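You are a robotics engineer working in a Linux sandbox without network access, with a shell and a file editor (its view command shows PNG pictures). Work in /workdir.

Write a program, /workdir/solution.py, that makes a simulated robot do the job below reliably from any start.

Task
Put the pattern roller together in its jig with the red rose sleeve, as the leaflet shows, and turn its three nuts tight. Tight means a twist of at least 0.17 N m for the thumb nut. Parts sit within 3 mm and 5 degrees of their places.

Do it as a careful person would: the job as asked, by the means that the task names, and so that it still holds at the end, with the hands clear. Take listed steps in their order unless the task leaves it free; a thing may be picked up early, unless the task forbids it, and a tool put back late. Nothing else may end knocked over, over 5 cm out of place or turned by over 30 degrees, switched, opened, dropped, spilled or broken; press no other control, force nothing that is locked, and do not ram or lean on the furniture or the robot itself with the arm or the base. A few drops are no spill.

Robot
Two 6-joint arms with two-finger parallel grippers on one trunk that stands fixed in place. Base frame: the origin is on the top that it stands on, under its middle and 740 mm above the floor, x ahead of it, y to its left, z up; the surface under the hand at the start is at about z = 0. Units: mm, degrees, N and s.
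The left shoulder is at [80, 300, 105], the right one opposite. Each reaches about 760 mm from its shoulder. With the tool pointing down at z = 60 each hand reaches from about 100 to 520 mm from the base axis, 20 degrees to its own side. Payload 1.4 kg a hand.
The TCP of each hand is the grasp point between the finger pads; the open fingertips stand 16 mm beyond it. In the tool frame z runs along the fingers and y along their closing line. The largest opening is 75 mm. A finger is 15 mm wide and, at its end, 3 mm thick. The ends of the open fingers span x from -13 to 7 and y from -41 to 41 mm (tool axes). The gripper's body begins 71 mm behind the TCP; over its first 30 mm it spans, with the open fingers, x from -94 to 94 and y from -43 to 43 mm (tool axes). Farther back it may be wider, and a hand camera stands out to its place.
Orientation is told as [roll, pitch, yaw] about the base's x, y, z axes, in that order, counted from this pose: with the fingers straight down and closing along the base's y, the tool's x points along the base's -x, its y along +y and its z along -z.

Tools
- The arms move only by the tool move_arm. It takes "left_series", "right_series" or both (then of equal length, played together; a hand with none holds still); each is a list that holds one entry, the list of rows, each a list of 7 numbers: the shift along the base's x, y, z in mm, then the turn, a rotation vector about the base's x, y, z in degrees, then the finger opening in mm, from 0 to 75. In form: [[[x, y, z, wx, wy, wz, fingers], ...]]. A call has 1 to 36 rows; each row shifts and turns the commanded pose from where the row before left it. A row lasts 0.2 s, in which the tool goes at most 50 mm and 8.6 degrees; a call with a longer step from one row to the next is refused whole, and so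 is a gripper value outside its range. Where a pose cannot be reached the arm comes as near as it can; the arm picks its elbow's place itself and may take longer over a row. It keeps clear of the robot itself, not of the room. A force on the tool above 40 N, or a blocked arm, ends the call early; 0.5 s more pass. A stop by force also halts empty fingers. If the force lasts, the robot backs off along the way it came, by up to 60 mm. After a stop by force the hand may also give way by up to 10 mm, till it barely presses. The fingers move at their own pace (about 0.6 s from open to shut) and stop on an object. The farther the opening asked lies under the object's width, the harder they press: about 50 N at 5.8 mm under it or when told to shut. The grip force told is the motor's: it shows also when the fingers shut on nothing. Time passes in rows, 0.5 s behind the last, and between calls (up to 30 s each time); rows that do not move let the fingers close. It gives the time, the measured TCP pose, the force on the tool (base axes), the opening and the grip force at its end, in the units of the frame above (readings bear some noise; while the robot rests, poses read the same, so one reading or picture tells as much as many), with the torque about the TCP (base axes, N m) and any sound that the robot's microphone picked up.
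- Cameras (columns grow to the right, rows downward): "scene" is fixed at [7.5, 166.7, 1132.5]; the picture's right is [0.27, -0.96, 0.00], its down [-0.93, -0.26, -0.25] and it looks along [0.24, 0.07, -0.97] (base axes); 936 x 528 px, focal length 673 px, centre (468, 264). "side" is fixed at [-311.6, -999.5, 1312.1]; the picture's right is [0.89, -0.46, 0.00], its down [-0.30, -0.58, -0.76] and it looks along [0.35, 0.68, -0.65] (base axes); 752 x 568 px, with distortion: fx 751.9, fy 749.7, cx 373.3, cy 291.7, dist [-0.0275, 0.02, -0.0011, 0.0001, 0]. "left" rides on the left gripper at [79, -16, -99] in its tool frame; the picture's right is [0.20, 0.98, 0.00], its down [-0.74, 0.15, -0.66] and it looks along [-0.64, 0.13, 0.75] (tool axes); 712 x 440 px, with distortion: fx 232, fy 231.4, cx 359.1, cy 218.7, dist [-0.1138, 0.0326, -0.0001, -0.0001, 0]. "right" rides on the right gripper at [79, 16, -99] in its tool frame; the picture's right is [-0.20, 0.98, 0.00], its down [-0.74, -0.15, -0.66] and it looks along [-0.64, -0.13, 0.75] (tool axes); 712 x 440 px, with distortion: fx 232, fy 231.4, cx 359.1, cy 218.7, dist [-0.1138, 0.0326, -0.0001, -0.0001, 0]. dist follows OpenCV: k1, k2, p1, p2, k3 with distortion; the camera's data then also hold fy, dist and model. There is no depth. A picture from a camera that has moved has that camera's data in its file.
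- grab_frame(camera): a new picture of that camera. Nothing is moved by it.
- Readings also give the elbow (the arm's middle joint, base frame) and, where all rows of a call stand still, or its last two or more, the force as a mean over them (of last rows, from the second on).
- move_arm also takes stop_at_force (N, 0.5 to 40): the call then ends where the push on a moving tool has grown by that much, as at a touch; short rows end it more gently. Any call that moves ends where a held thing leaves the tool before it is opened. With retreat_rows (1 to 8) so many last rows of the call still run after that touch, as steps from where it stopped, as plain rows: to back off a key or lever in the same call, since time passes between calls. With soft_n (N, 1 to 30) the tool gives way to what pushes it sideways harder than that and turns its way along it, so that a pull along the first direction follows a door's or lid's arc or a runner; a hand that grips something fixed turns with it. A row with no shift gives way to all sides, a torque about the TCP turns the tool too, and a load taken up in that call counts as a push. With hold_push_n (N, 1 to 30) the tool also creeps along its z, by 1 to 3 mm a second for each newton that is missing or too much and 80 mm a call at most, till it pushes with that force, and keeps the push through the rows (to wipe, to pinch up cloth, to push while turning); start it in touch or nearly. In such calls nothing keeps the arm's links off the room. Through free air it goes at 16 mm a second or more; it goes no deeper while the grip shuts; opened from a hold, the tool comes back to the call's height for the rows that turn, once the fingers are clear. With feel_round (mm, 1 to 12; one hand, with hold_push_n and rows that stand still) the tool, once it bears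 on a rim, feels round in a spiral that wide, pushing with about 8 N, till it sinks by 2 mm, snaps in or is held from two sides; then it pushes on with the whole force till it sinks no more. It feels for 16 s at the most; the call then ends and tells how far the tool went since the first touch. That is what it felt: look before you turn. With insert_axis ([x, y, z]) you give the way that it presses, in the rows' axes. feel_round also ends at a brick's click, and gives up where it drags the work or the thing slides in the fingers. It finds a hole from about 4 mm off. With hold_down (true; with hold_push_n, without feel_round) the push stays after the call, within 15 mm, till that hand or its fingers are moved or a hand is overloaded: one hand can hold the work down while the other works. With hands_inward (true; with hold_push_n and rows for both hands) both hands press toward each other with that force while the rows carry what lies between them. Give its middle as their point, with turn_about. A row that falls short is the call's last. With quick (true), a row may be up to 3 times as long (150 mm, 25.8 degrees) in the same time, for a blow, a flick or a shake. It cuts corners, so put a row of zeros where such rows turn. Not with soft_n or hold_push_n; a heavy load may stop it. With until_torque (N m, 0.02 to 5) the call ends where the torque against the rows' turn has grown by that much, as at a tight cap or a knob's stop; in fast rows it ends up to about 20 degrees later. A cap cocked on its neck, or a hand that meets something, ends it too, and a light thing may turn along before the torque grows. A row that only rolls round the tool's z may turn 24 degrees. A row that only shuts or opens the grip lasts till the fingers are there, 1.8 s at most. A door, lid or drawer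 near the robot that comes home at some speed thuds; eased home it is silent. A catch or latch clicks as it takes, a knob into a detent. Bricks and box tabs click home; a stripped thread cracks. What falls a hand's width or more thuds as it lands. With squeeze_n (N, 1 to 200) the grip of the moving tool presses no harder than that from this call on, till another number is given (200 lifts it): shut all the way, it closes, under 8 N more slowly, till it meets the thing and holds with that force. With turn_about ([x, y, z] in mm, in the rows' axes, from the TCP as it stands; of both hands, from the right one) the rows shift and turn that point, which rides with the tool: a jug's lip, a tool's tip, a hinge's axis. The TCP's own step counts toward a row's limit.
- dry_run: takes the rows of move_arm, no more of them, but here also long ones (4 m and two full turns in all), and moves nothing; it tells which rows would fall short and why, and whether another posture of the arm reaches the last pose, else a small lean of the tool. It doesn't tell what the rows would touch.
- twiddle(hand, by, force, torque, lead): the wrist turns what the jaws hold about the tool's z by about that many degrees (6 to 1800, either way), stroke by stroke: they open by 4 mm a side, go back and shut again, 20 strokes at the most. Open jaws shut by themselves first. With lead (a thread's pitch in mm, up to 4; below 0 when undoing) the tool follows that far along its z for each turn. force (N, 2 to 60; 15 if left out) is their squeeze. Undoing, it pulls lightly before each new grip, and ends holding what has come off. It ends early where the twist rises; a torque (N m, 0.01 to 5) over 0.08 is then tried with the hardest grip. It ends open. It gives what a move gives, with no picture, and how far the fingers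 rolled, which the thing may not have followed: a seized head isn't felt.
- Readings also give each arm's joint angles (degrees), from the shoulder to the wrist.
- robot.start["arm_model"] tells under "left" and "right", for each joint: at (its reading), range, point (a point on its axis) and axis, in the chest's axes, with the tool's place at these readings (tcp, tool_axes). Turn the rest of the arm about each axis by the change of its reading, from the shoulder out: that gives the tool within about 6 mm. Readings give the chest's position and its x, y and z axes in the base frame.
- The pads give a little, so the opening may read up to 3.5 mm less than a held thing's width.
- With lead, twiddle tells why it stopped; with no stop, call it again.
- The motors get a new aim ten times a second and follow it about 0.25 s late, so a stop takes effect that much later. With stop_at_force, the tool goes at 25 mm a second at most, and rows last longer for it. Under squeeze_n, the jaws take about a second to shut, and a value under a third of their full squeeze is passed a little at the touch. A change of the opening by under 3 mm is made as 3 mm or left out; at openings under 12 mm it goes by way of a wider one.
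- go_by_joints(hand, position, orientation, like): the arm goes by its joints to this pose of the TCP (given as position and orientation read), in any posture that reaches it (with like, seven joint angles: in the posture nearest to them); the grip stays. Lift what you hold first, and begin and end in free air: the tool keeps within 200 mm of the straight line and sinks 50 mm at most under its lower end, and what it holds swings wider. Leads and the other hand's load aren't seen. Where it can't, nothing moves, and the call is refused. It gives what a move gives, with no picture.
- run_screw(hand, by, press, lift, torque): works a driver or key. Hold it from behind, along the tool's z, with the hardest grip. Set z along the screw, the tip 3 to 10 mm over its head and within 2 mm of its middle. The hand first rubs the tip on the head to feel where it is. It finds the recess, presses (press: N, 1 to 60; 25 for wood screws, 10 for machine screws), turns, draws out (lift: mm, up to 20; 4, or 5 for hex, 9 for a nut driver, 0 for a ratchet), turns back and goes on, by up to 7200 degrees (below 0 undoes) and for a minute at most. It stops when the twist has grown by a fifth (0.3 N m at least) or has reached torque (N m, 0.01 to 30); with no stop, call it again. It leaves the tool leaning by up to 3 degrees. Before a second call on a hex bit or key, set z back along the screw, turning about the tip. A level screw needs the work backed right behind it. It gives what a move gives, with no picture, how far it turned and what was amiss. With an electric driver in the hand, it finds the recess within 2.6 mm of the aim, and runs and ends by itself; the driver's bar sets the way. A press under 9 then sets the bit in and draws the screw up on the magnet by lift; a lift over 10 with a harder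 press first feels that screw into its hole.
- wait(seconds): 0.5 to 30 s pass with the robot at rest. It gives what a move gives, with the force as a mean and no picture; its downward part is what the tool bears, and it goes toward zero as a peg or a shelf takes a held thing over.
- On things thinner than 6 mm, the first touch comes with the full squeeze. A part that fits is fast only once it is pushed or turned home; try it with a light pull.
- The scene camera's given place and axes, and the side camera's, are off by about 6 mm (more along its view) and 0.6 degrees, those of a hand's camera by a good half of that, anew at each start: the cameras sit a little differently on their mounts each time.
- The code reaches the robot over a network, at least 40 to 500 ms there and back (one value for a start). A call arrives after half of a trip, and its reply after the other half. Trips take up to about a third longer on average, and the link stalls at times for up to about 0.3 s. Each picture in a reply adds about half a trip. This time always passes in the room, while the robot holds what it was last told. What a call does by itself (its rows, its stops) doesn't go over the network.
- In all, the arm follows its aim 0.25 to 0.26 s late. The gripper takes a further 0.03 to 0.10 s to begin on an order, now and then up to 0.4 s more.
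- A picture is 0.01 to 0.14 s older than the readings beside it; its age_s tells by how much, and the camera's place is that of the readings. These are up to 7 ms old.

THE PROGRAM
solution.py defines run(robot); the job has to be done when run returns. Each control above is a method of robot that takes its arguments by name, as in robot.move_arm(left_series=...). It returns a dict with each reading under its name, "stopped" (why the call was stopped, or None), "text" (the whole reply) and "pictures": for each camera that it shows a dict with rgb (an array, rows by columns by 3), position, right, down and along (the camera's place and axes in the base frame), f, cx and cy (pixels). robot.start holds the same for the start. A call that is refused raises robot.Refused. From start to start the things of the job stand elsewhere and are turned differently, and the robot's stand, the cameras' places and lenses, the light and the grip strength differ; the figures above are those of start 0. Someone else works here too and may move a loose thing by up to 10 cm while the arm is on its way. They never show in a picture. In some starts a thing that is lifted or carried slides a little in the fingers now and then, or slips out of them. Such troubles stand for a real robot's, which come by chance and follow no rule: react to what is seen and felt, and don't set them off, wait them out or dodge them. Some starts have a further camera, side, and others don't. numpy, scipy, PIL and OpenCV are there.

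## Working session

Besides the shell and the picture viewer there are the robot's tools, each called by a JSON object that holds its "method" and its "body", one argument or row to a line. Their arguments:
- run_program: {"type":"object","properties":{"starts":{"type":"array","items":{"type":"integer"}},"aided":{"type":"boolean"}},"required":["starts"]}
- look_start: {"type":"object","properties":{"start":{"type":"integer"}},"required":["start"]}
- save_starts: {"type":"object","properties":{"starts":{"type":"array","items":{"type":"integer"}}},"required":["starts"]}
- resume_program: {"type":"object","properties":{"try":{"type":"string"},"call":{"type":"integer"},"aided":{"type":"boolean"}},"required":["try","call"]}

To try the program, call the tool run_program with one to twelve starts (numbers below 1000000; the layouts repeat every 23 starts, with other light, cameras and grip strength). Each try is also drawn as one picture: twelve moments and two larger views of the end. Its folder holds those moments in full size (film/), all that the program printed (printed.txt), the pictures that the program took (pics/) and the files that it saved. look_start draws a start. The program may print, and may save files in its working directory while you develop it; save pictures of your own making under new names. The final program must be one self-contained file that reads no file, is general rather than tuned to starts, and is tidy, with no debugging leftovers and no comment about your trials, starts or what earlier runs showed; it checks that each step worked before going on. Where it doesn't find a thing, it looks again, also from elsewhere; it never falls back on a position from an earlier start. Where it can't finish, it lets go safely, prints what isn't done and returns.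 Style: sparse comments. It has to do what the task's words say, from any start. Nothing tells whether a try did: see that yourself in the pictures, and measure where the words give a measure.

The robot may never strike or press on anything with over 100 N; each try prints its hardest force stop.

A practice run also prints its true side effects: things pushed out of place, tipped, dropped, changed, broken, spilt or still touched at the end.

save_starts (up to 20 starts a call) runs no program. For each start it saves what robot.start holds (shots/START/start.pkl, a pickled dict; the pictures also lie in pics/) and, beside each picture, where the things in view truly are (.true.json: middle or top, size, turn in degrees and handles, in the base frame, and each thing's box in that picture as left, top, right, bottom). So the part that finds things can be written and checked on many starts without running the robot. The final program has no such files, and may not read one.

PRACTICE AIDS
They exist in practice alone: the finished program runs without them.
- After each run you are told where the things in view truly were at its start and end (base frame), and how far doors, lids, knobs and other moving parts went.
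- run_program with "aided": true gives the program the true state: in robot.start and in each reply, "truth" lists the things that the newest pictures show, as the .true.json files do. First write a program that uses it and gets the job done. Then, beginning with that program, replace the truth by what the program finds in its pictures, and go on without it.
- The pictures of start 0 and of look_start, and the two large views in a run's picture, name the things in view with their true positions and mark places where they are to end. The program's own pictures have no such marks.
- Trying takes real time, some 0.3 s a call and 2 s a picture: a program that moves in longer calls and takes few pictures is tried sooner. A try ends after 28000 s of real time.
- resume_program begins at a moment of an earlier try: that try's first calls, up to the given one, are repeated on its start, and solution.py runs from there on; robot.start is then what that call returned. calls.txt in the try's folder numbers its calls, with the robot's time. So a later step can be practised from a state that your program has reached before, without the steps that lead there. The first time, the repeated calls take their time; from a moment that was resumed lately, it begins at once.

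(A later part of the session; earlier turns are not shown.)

```bash
cd /workdir; cat src/g_hand.py src/h_job.py
```

```text
# ---------------------------------------------------------------- taking and setting parts

@dataclass
class Grip:
    """The tool's pose on a part, but for a turn about the part's axis, and what speaks against it."""
    pose: np.ndarray
    cost: float = 0.
    final: bool = True


def grips(kind):
    """The arm lifts a tall part over the rods only with the fingers tilted outward."""
    if kind is PLATE:
        return [Grip(tool_pose([0, y, z], 90 * side, tilt), tilt / 4 + z / 4)
                for y in (-15, -20, -25) for z, tilt in ((6, 0), (10, 0), (8, 8)) for side in (1, -1)]
    if kind is NUT:
        return ([Grip(tool_pose([0, 0, 19], 0, tilt), tilt / 3) for tilt in (0, 6, 12)]
                + [Grip(tool_pose([0, 0, 20], 0, tilt), 8 + abs(tilt) / 10, False) for tilt in (-15, -30, -42, 25)])
    depths = (38, 22) if kind is HANDLE else (14, 6)
    return ([Grip(tool_pose([0, 0, kind.height - depth], 0, tilt), (tilt - 20) / 8 + k)
             for k, depth in enumerate(depths) for tilt in (20, 26, 32, 38)]
            + [Grip(tool_pose([0, 0, kind.height - depths[0]], 0, tilt), 8, False) for tilt in (8, 0, -15, -30)])


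def turns(kind, pitch=10):
    return [np.eye(4)] if kind is PLATE else [spin(angle) for angle in range(0, 360, pitch)]


def raised(T, height):
    return shift(z=height) @ T


class Handler:
    """Picks parts up, keeps track of how they lie in the fingers, and lets them go."""

    def __init__(self, arm):
        self.arm, self.model = arm, arm.model
        self.things = []
        self.held, self.hold = None, None

    def others(self):
        return [thing for thing in self.things if thing is not self.held]

    def space(self, opening=None, without=None):
        """With no opening given: for the hand as it is, with its load."""
        solids = [s for thing in self.others() if thing is not without for s in thing.solids()]
        load = apply(self.hold, surface(self.held.kind)) if self.held and opening is None else None
        return Space(self.model, solids, opening or self.arm.width, load)

    def go(self, T):
        self.arm.travel(self.space(), self.model.joints(T))
        self.arm.settle(T, .8)

    def best(self, space, paths, enough=8., least=2.):
        """The path of tool poses that is roomiest and least twisted, with its cost."""
        ends = [(self.model.joints(path[0]), path) for path in paths]
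        choice = np.inf, None
        for twist, path in sorted(((abs(q[5]) / 80 + abs(q[4] - 90) / 40, path) for q, path in ends if leeway(q) > 1),
                                  key=lambda pair: pair[0]):
            needed = max(least, enough + twist - choice[0])
            if needed >= enough:
                break
            room = space.along(path, needed)
            if room > needed:
                choice = twist + max(enough - room, 0), path
        return choice

    def ways_to_take(self, thing, grip):
        top = apply(thing.pose, surface(thing.kind))[:, 2].max()
        poses = [thing.pose @ turn @ grip.pose for turn in turns(thing.kind)]
        return [[T, raised(T, rise / 2), raised(T, rise)] for T in poses for rise in [top - T[2, 3] + 42]]

    def ways_to_seat(self, kind, grip, seat, clear, drop=0.):
        """Tool poses at the release, on the way down, and with the part's foot at the clear height."""
        poses = [seat @ turn @ grip for turn in turns(kind, 5)]
        return [[raised(T, z) for z in (drop, clear - seat[2, 3], (clear - seat[2, 3]) / 2)] for T in poses]

    def plan(self, thing, seat):
        kind, plans = thing.kind, []
        putting = self.space(kind.width + 6, thing)
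        for grip in sorted(grips(kind), key=lambda grip: grip.cost):
            if plans and grip.cost >= min(plan[0] for plan in plans) - 1:
                break
            cost = grip.cost
            if grip.final:
                cost += self.best(putting, self.ways_to_seat(kind, grip.pose, seat, TIPS + 7), 6)[0]
            for spare in (16, 9) if cost < np.inf else ():
                taking, path = self.best(self.space(kind.width + spare), self.ways_to_take(thing, grip), spare / 2 - .5)
                plans.append((cost + taking + (16 - spare) / 2, grip, kind.width + spare, path))
        cost, grip, opening, path = min(plans, key=lambda plan: plan[0], default=(np.inf, None, None, None))
        if cost == np.inf:
            raise Trouble(f"no way to grip the {kind.name}")
        return grip, opening, path

    def masks(self, view, thing):
        """What hides a thing in a view: the hand, and all that is nearer."""
        eye = view.camera[:3, 3]
        return view.cover([apply(other.pose, surface(other.kind)) for other in self.things
                           if other is not thing and other.middle[2] > thing.pose[2, 3]
                           and norm(other.middle - eye) < norm(thing.middle - eye)])

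    def check(self, thing, view):
        """Fits a thing anew near where it is thought to be."""
        outline, hidden, T = outline_of(thing.kind), self.masks(view, thing), thing.pose
        offsets = sorted(product(np.arange(-6, 6.1, 1.5), repeat=2), key=norm)
        T = likeliest(view, outline, [shift(x, y) @ T for x, y in offsets], hidden)
        swivel = 2 if thing.kind is PLATE else .01
        found = fit([view], outline, lambda x: stepped(T, np.r_[x[:3], 0, 0, x[3]]), [3, 3, 1, swivel],
                    (4, 3, 2, 2), [hidden])
        say('  check', thing.kind.name, found.count, round(found.share, 2), step(thing.pose, found.pose))  #D
        if found.share < .45 or found.count < 20:
            return False
        thing.pose = found.pose
        return True

    def take(self, thing, seat):
        arm = self.arm
        grip, opening, path = self.plan(thing, seat)
        say('take', thing.kind.name, thing.pose[:3, 3], 'grip', grip.pose[:3, 3], round(180 - lean(grip.pose)), opening, self.model.joints(path[0]))  #D
        rise, turn = path[-1][2, 3] - path[0][2, 3], inverse(thing.pose) @ path[0]
        arm.fingers(opening)
        self.go(path[-1])
        if not self.check(thing, arm.look()):
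            raise Trouble(f"the {thing.kind.name} is not where it was")
        arm.settle(raised(thing.pose @ turn, rise), .8)
        if arm.glide(thing.pose @ turn, 8, stop_at_force=12):
            raise Trouble(f"the hand met something by the {thing.kind.name}")
        arm.settle(thing.pose @ turn, .5)
        arm.fingers(0, squeeze_n=thing.kind.squeeze)
        status(' shut', arm)  #D
        self.held, self.hold = thing, inverse(arm.pose) @ thing.pose
        arm.glide(raised(arm.pose, rise), 8)
        self.weigh_up(arm.look())
        return grip

    def weigh_up(self, view):
        """Measures how the part lies in the fingers."""
        arm, kind = self.arm, self.held.kind
        if arm.width < kind.width - 12:
            raise Trouble(f"the {kind.name} is not in the fingers")
        tool, outline = arm.pose, outline_of(kind)
        found = fit([view], outline, lambda x: tool @ nudge(x) @ self.hold,
                    [2, 1.5, 2, 1, 2, 1], (6, 4, 3, 2, 2))
        say('  hold', found.count, round(found.share, 2), step(self.hold, inverse(tool) @ found.pose), 'mid', apply(found.pose, [0, 0, kind.height / 2]), 'lean', round(lean(found.pose), 1), self.true(kind))  #D
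        if found.share < .4:
            raise Trouble(f"can't make out the {kind.name} in the fingers")
        self.held.pose, self.hold = found.pose, inverse(tool) @ found.pose

    def let_go(self, rise):
        arm, thing = self.arm, self.held
        arm.fingers(min(thing.kind.width + 7, 75))
        self.held = None
        arm.glide(raised(arm.pose, rise), 8)


# ---------------------------------------------------------------- the assembly

class Job(Handler):

    def sight(self, spot):
        """Looks at the frame; gives the pose that corrects the arm's model for work at this spot."""
        view = self.arm.look()
        if self.held:
            self.weigh_up(view)
        plated = any(thing.mounted and thing.kind is PLATE for thing in self.things)
        hidden = view.cover([apply(thing.pose, surface(thing.kind)) for thing in self.things
                             if not plated or thing.pose[2, 3] > SHOULDERS + 4])
        found = fit([view], lambda eye: jig_outline(eye, plated), lambda x: shift(*spot) @ nudge(x) @ shift(*-spot),
                    [1, 1, .6, .25, .25, .5], (5, 3, 2, 2), [hidden])
        say('  frame', found.count, round(found.share, 2), step(shift(*spot), found.pose @ shift(*spot)))  #D
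        if found.share < .5:
            return np.eye(4)
        return shift(*apply(found.pose, spot) - spot) @ shift(*spot) @ spin(bearing(found.pose[:, 0])) @ shift(*-spot)

    def aim(self, seat, height):
        """The tool's pose that holds the part upright over its seat, foot at this height, turned as it is."""
        foot = shift(seat[0, 3], seat[1, 3], height)
        if self.held.kind is PLATE:
            return pose(seat[:3, :3], foot[:3, 3]) @ inverse(self.hold)
        T = foot @ inverse(self.hold)
        return foot @ spin(wrap(self.heading - bearing(T[:, 1]))) @ inverse(self.hold)

    def present(self, seat):
        """Brings the part over its seat."""
        kind = self.held.kind
        path = self.best(self.space(kind.width + 6), self.ways_to_seat(kind, inverse(self.hold), seat, TIPS + 7), 6, 1)[1]
        if path is None:
            raise Trouble(f"the {kind.name} can't be set as it is held")
        self.heading = bearing(path[1][:, 1])
        say(' present', self.model.joints(path[1]), round(self.space(kind.width + 6).along(path), 1))  #D
        self.go(path[1])

    def line_up(self, seat, height):
        for _ in range(3):
            placed = self.sight(np.r_[seat[:2, 3], TIPS]) @ seat
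            goal = self.aim(placed, height)
            miss = step(self.arm.pose, goal)
            self.arm.settle(goal)
            if norm(miss[:3]) < 2 and norm(miss[3:]) < 1:
                break
        return placed

    def lower(self, seat, height):
        stop = self.arm.glide(self.aim(seat, height), 3, stop_at_force=7)
        foot = self.arm.pose @ self.hold
        status(f' lower {height} {foot[:3, 3] - [*seat[:2, 3], 0]} {lean(foot):.1f}', self.arm)  #D
        return foot[2, 3] - height if stop else 0.
```

```bash
cd /workdir; cat dev/proxy.py dev/x0.py dev/x2.py dev/x3.py dev/L.py dev/mk.sh dev/o.sh
```

```text
import pickle, time, os
np.set_printoptions(precision=1, suppress=True, linewidth=200)
LOG = []
T0 = time.time()
def say(*a):
    with open('out.txt', 'a') as f: print(*a, file=f)
class Proxy:
    def __init__(s, robot):
        s.r = robot; s.start = robot.start; s.Refused = robot.Refused; s.n = 0; s.truth = robot.start.get('truth'); s.tag = ''
        LOG.append(dict(robot.start, call='start', n=0))
    def __getattr__(s, name):
        def call(**kw):
            o = getattr(s.r, name)(**kw); s.n += 1
            LOG.append(dict(o, call=name, kw=kw, n=s.n, tag=s.tag, real=time.time() - T0))
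            if 'truth' in o: s.truth = o['truth']
            return o
        return call
def save(**state):
    pickle.dump(LOG, open('log.pkl', 'wb')); pickle.dump(state, open('state.pkl', 'wb'))
def extra(o): return [l for l in o['text'].split('\n') if not l.startswith(('left joints', 'left_', 'right_', 'chest', 'time'))]
def status(tag, arm):
    o = arm.reply
    say(tag, '#', arm.robot.n, 't', o['time'], 'real', round(time.time() - T0), 'p', arm.pose[:3, 3], 'F', o['left_wrist_force'], 'M', o['left_moment'], 'w', o['left_grip_width'], o['left_finger_force'], o['stopped'] or '', extra(o) or '')

import signal, threading, faulthandler
class Overtime(BaseException): pass
def watchdog(seconds):
    def ring(*a): raise Overtime()
    try:
        signal.signal(signal.SIGALRM, ring); signal.alarm(seconds)
    except Exception as e: say('no alarm', e)
    t = threading.Timer(seconds + 40, lambda: os._exit(3)); t.daemon = True; t.start()
KINDS = {k.name: k for k in (CORE, SLEEVE, SPARE, FOAM, HANDLE, NUT, PLATE)}
class X:
    def __init__(s, robot, state=None):
        s.robot = robot = Proxy(robot)
        if state:
            st = pickle.load(open(state, 'rb')); s.jig = st['jig']; s.model = ArmModel(st['mount'], shift(*-s.jig)); s.model.set(st['x']); s.model.sightings = st['sightings']
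            s.things = [Thing(KINDS[n], T, m) for n, T, m in st['things']]; s.arm = Arm(robot, s.model); s.arm.opening = st['opening']; s.st = st
            return
        s.jig = np.array([t for t in robot.start['truth'] if t['name'] == 'roller frame'][0]['centre'][:2] + [0.])
        s.model = ArmModel(inverse(read_pose(robot.start)) @ given_pose(robot.start['pictures']['left']), shift(*-s.jig))
        s.arm = Arm(robot, s.model)
        s.things = [s.thing(t) for t in robot.start['truth'] if t['name'] in KINDS]
    def thing(s, t):
        k = KINDS[t['name']]; c = np.array(t['centre']) - s.jig
        return Thing(k, pose(rot('z', t['yaw'] + 90 if k is PLATE else 0), [c[0], c[1], 14 if k is PLATE else 0]))
    def true(s, name):
        return [(np.array(t['centre']) - s.jig, t['yaw'], t['tilt']) for t in s.robot.truth if t['name'] == name]
    def get(s, kind): return [t for t in s.things if t.kind is kind and not t.mounted][0]
    def space(s, opening, without=(), load=None):
        return Space(s.model, [x for t in s.things if t not in without for x in t.solids()], opening, load)
    def save(s, **kw):
        save(jig=s.jig, mount=s.model.given_mount, x=s.model.x, sightings=s.model.sightings, things=[(t.kind.name, t.pose, t.mounted) for t in s.things], opening=s.arm.opening, **kw)
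    def look(s, tag=''):
        s.robot.tag = tag; v = s.arm.look(); LOG[-1]['camera'] = v.camera; LOG[-1]['tool'] = s.arm.pose; LOG[-1]['width'] = s.arm.width; s.robot.tag = ''
        return v
    def calibrate(s):
        arm, model = s.arm, s.model
        T = arm.pose; p = T[:3, 3]; out = bearing(p - model.shoulder)
        arm.glide(tool_pose([*p[:2], 150], bearing(-T[:3, 0]), 6)); arm.glide(tool_pose([*p[:2], 235], out, 27))
        above = Space(model, [], 75, floor=TIPS)
        pic = s.robot.start['pictures']['left']; lens = View(pic, np.eye(4))
        marks = np.array([(x, y, 15) for x in (-50, 50) for y in (-115, 115)] + [(0, y, TIPS) for y in RODS], float)
        chance, Q = np.random.default_rng(1), []
        ahead = -bearing(apply(inverse(model.frame), [0, 0, 0]) - SHOULDER)
        for _ in range(15000):
            q = chance.uniform([ahead - 55, -25, 60, 66, 60, -112], [ahead + 55, 30, 110, 86, 120, 112])
            lens.camera = model.tool(q) @ model.mount
            px = lens.project(marks)
            if norm(lens.camera[:3, 3]) < 380 and (lens.shows(px) & ((px[:, 1] < 215) | (abs(px[:, 0] - 355) > 190))).all() and above.clearance(q) > 25: Q.append(q)
        Q = np.array(Q); W = np.array([1.5, 1, 1, 1, 1, .4]); pick = [norm((Q - arm.q) * W).argmin()]
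        say('views', len(Q))
        for _ in range(9): pick.append(norm((Q[:, None] - Q[pick]) * W).min(1).argmax())
        Q = list(Q[pick])
        while Q:
            q = Q.pop(int(norm((np.array(Q) - arm.q) * W).argmin()))
            arm.travel(above, q); v = s.look('cal')
            aim_at_jig(v, 8 if len(model.sightings) < 3 else 3)
            f = fit([v], jig_outline, nudge, [8, 8, 8, 3, 3, 3]); v.camera = inverse(f.pose) @ v.camera
            f = fit([v], jig_outline, nudge, [8, 8, 8, 3, 3, 3], (4, 3, 2, 2)); v.camera = inverse(f.pose) @ v.camera
            say('cal', q, f.count, round(f.share, 2), step(np.eye(4), arm.pose @ model.mount @ inverse(v.camera)), round(time.time() - T0))
            if f.share > .6: model.learn(v.q, v.camera, f.information)
        say('x', model.x)
    def plan(s, thing, goal, tilts, heights, hover):
        k = thing.kind; w = k.width + 16; best = (-99,)
        pick = s.space(w); put = s.space(k.width + 8, [thing])
        for tilt in tilts:
            for h in heights:
                rise = max(k.height - h + 30, 40)
                a = max((min(pick.along([T, shift(z=rise) @ T]), 7) - abs(wrap(az - bearing(thing.pose[:3, 3] - s.model.shoulder))) / 100, az) for az in range(-180, 180, 10) for T in [thing.pose @ tool_pose([0, 0, h], az, tilt)])
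                b = max((min(put.along([T, shift(z=hover) @ T]), 7) - abs(az) / 100, az) for az in range(-180, 180, 5) for T in [goal @ tool_pose([0, 0, h], az, tilt)])
                say('plan', tilt, h, a, b)
                if min(a[0], b[0]) > best[0] + .5: best = (min(a[0], b[0]), tilt, h, a[1], b[1], rise)
        return best
    def pick(s, thing, tilt, h, az, rise):
        arm = s.arm; w = thing.kind.width + 16; T = thing.pose @ tool_pose([0, 0, h], az, tilt)
        arm.fingers(w); arm.travel(s.space(w), s.model.joints(shift(z=rise) @ T)); arm.settle(shift(z=rise) @ T)
        s.look('pre ' + thing.kind.name); say(' true', s.true(thing.kind.name), thing.pose[:3, 3])
        arm.glide(T, 10); arm.settle(T); status('down', arm); s.look('at ' + thing.kind.name)
        arm.fingers(0); status('shut', arm); s.look('shut ' + thing.kind.name); say(' true', s.true(thing.kind.name))
        held = inverse(arm.pose) @ thing.pose
        arm.glide(shift(z=rise) @ T, 10); status('up', arm); s.look('held ' + thing.kind.name); say(' true', s.true(thing.kind.name), apply(arm.pose @ held, [0, 0, thing.kind.height / 2]))
        return held
KINDS = {k.name: k for k in (CORE, SLEEVE, SPARE, FOAM, HANDLE, NUT, PLATE)}
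_look = Arm.look
def look(a):
    v = _look(a); LOG[-1].update(camera=v.camera, tool=a.pose, width=a.width, tag='look'); return v
Arm.look = look
def true(s, kind):
    r = [(np.array(t['centre']) - s.jig, t['yaw'], t['tilt']) for t in s.arm.robot.truth or [] if t['name'] == kind.name]
    return sorted(r, key=lambda t: -t[0][2])[:2 if kind is NUT else 1]
Handler.true = true
SEATS = [(CORE, shift(0, 67, BED)), (SLEEVE, shift(0, 67, BED + FLANGE)), (FOAM, shift(0, 16, BED)), (HANDLE, shift(0, -67, BED)), (PLATE, shift(z=SHOULDERS))]
def setup(robot, state=None):
    x = X(robot, state); j = Job(x.arm); j.things = x.things; j.jig = x.jig
    if not state: x.calibrate()
    return x, j
def put(j, kind, seat):
    arm = j.arm; t = [t for t in j.things if t.kind is kind and not t.mounted][0]
    j.take(t, seat); j.present(seat); placed = j.line_up(seat, TIPS + 4)
    levels = {SLEEVE: (121, 110), PLATE: (133,), NUT: (133,)}.get(kind, (123, 112)) + (() if kind is NUT else (seat[2, 3] - .5,))
    for z in levels:
        if j.lower(placed, z) > 2:
            arm.look(); say(' blocked', j.true(kind))
            if kind is NUT: return t
            arm.play([np.zeros(6)] * 3, hold_push_n=8, feel_round=3, insert_axis=[0, 0, -1]); status(' feel', arm)
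            if j.lower(placed, z) > 2: raise Trouble('stuck')
        if 115 < z < 130 and z > seat[2, 3] + 2: arm.settle(j.aim(placed, z)); j.weigh_up(arm.look()); say(' true', j.true(kind), j.true(Kind('roller frame', 0, 0)))
    if kind is NUT: return t
    t.pose, t.mounted = seat, True
    j.let_go(25 if kind is PLATE else 60); arm.look(); say('placed', kind.name, j.true(kind), j.true(Kind('roller frame', 0, 0)), '#', arm.robot.n)
def run(robot):
    watchdog(620); x = None
    try:
        x, j = setup(robot); arm = j.arm
        for kind, seat in SEATS: put(j, kind, seat)
        x.save(); say('call', arm.robot.n)
        t = put(j, NUT, shift(0, 16, PLATE_TOP))
        for k in range(2):
            o = arm.robot.twiddle(hand='left', by=720, lead=1, torque=.2); arm.take(o); status('twiddle', arm); arm.look(); say(j.true(NUT))
    except BaseException:
        import traceback; say(traceback.format_exc()[-300:])
    if x: x.save()
def run(robot):
    watchdog(330); x = None
    try:
        x, j = setup(robot, '/workdir/runs/013_start4/state.pkl'); arm = j.arm; arm.opening = 43
        j.things = [t for t in j.things if t.kind is not NUT] + [Thing(NUT, shift(*p)) for p in ((-29, -133), (-122, -173), (124, 10))]
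        seat = shift(0, 16, PLATE_TOP); t = j.things[-3]
        j.take(t, seat)
        H = lambda q6: bearing(-j.model.shoulder + seat[:3, 3]) + q6
        T = lambda h, z: tool_pose([*placed[:2, 3], z], h, 0)
        placed = seat
        hs = [h for h in range(-180, 180, 2) if leeway(j.model.joints(T(h, 163))) > 1.5]; say(hs[0], hs[-1], len(hs))
        j.heading = hs[-1] + 90
        j.go(j.aim(seat, TIPS + 6)); placed = j.line_up(seat, TIPS + 3)
        if j.lower(placed, 130) > 7:
            arm.play([np.zeros(6)] * 3, hold_push_n=5, feel_round=3, insert_axis=[0, 0, -1]); status(' feel', arm)
        j.weigh_up(arm.look())
        z = arm.pose[2, 3]; top, low = hs[-1], hs[0]; pitch = 1.5
        def turn(a, b, z0, z1, deg=8.3, **kw):
            return arm.play(arm.steps(lambda k: j.model.joints(T(a + k * (b - a), z0 + k * (z1 - z0))), 20, deg), **kw)
        for n in range(12):
            stop = turn(top, low, z, z - pitch * .6, until_torque=.15, **(dict(hold_push_n=3) if n == 0 else {})); status('stroke', arm)
            arm.look(); tr = j.true(NUT)[0]; say('   ', tr, j.true(Kind('roller frame', 0, 0)))
            h = wrap(bearing(arm.pose[:, 1]) - 90); z = tr[0][2] + 12
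            if stop and z < 147.5: break
            arm.fingers(34); turn(h, top, z, z); arm.settle(T(top, z), .6); arm.fingers(0); status('  back', arm)
        arm.fingers(34); turn(h, 40, z, z); arm.settle(T(40, z), .6); arm.fingers(0); status('  back', arm)
        for k in range(14):
            turn(40 - 4 * k, 36 - 4 * k, z, z); arm.look(); say(round(bearing(arm.pose[:, 1]) - 90, 1), arm.reply['left_moment'], j.true(NUT)[0], extra(arm.reply))
    except BaseException:
        import traceback; say(traceback.format_exc()[-500:])
    if x: x.save()
import sys, pickle, glob, types
sys.path.insert(0,'/workdir/dev')
for _f in sorted(glob.glob('/workdir/src/[a-f]_*.py')): exec(compile(open(_f).read(), _f, 'exec'))
from mont import mont
np.set_printoptions(precision=2, suppress=True, linewidth=200)
KINDS = {k.name: k for k in (CORE, SLEEVE, SPARE, FOAM, HANDLE, NUT, PLATE)}
def load(run):
    d=glob.glob(f'/workdir/runs/{run}*')[0]
    return pickle.load(open(d+'/log.pkl','rb')), pickle.load(open(d+'/state.pkl','rb'))
def view(o):
    v=View(o['pictures']['left'], o['camera']); T=o['tool']; v.tool=T
    body = np.array(list(product((-94, 8), (-60, 60), (-62, -95))))
    v.hidden=v.cover([apply(T,p) for p in [body]+[finger(round(o['width']),s) for s in (1,-1)]],5); return v
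def crop(v, centre, half, size=400, pts=(), gain=1.1):
    c=np.round(v.project(np.array(centre,float))).astype(int); k=size/(2*half)
    im=cv2.copyMakeBorder(np.clip(v.image[...,::-1]*gain,0,255).astype('uint8'),600,600,600,600,0)
    c=np.clip(c,-300,1000)
    im=cv2.resize(im[c[1]+600-half:c[1]+600+half,c[0]+600-half:c[0]+600+half],(size,size),interpolation=cv2.INTER_CUBIC)
    for u in pts: cv2.circle(im,tuple((((u-c+half+.5)*k-.5)*4).astype(int)),4,(255,0,255),-1,cv2.LINE_AA,2)
    return im
cd /workdir; cat src/*.py dev/proxy.py "$@" > solution.py; python3 -c "import ast;ast.parse(open('/workdir/solution.py').read())"
grep -v '^cal\|^views' /workdir/runs/$1/out.txt | sed 's/array//g; s/  */ /g; s/ real [0-9]*//; s/ M \[[^]]*\]//; s/\[(\[ 0., 0., 74.\]), -90.0, 0)\]//; s/\[(((\?\[ 0., 0., 74.\]), -90.0, 0)\]//; s/\[.head pan[^]]*\].\]//' | cut -c1-${2:-170}
```

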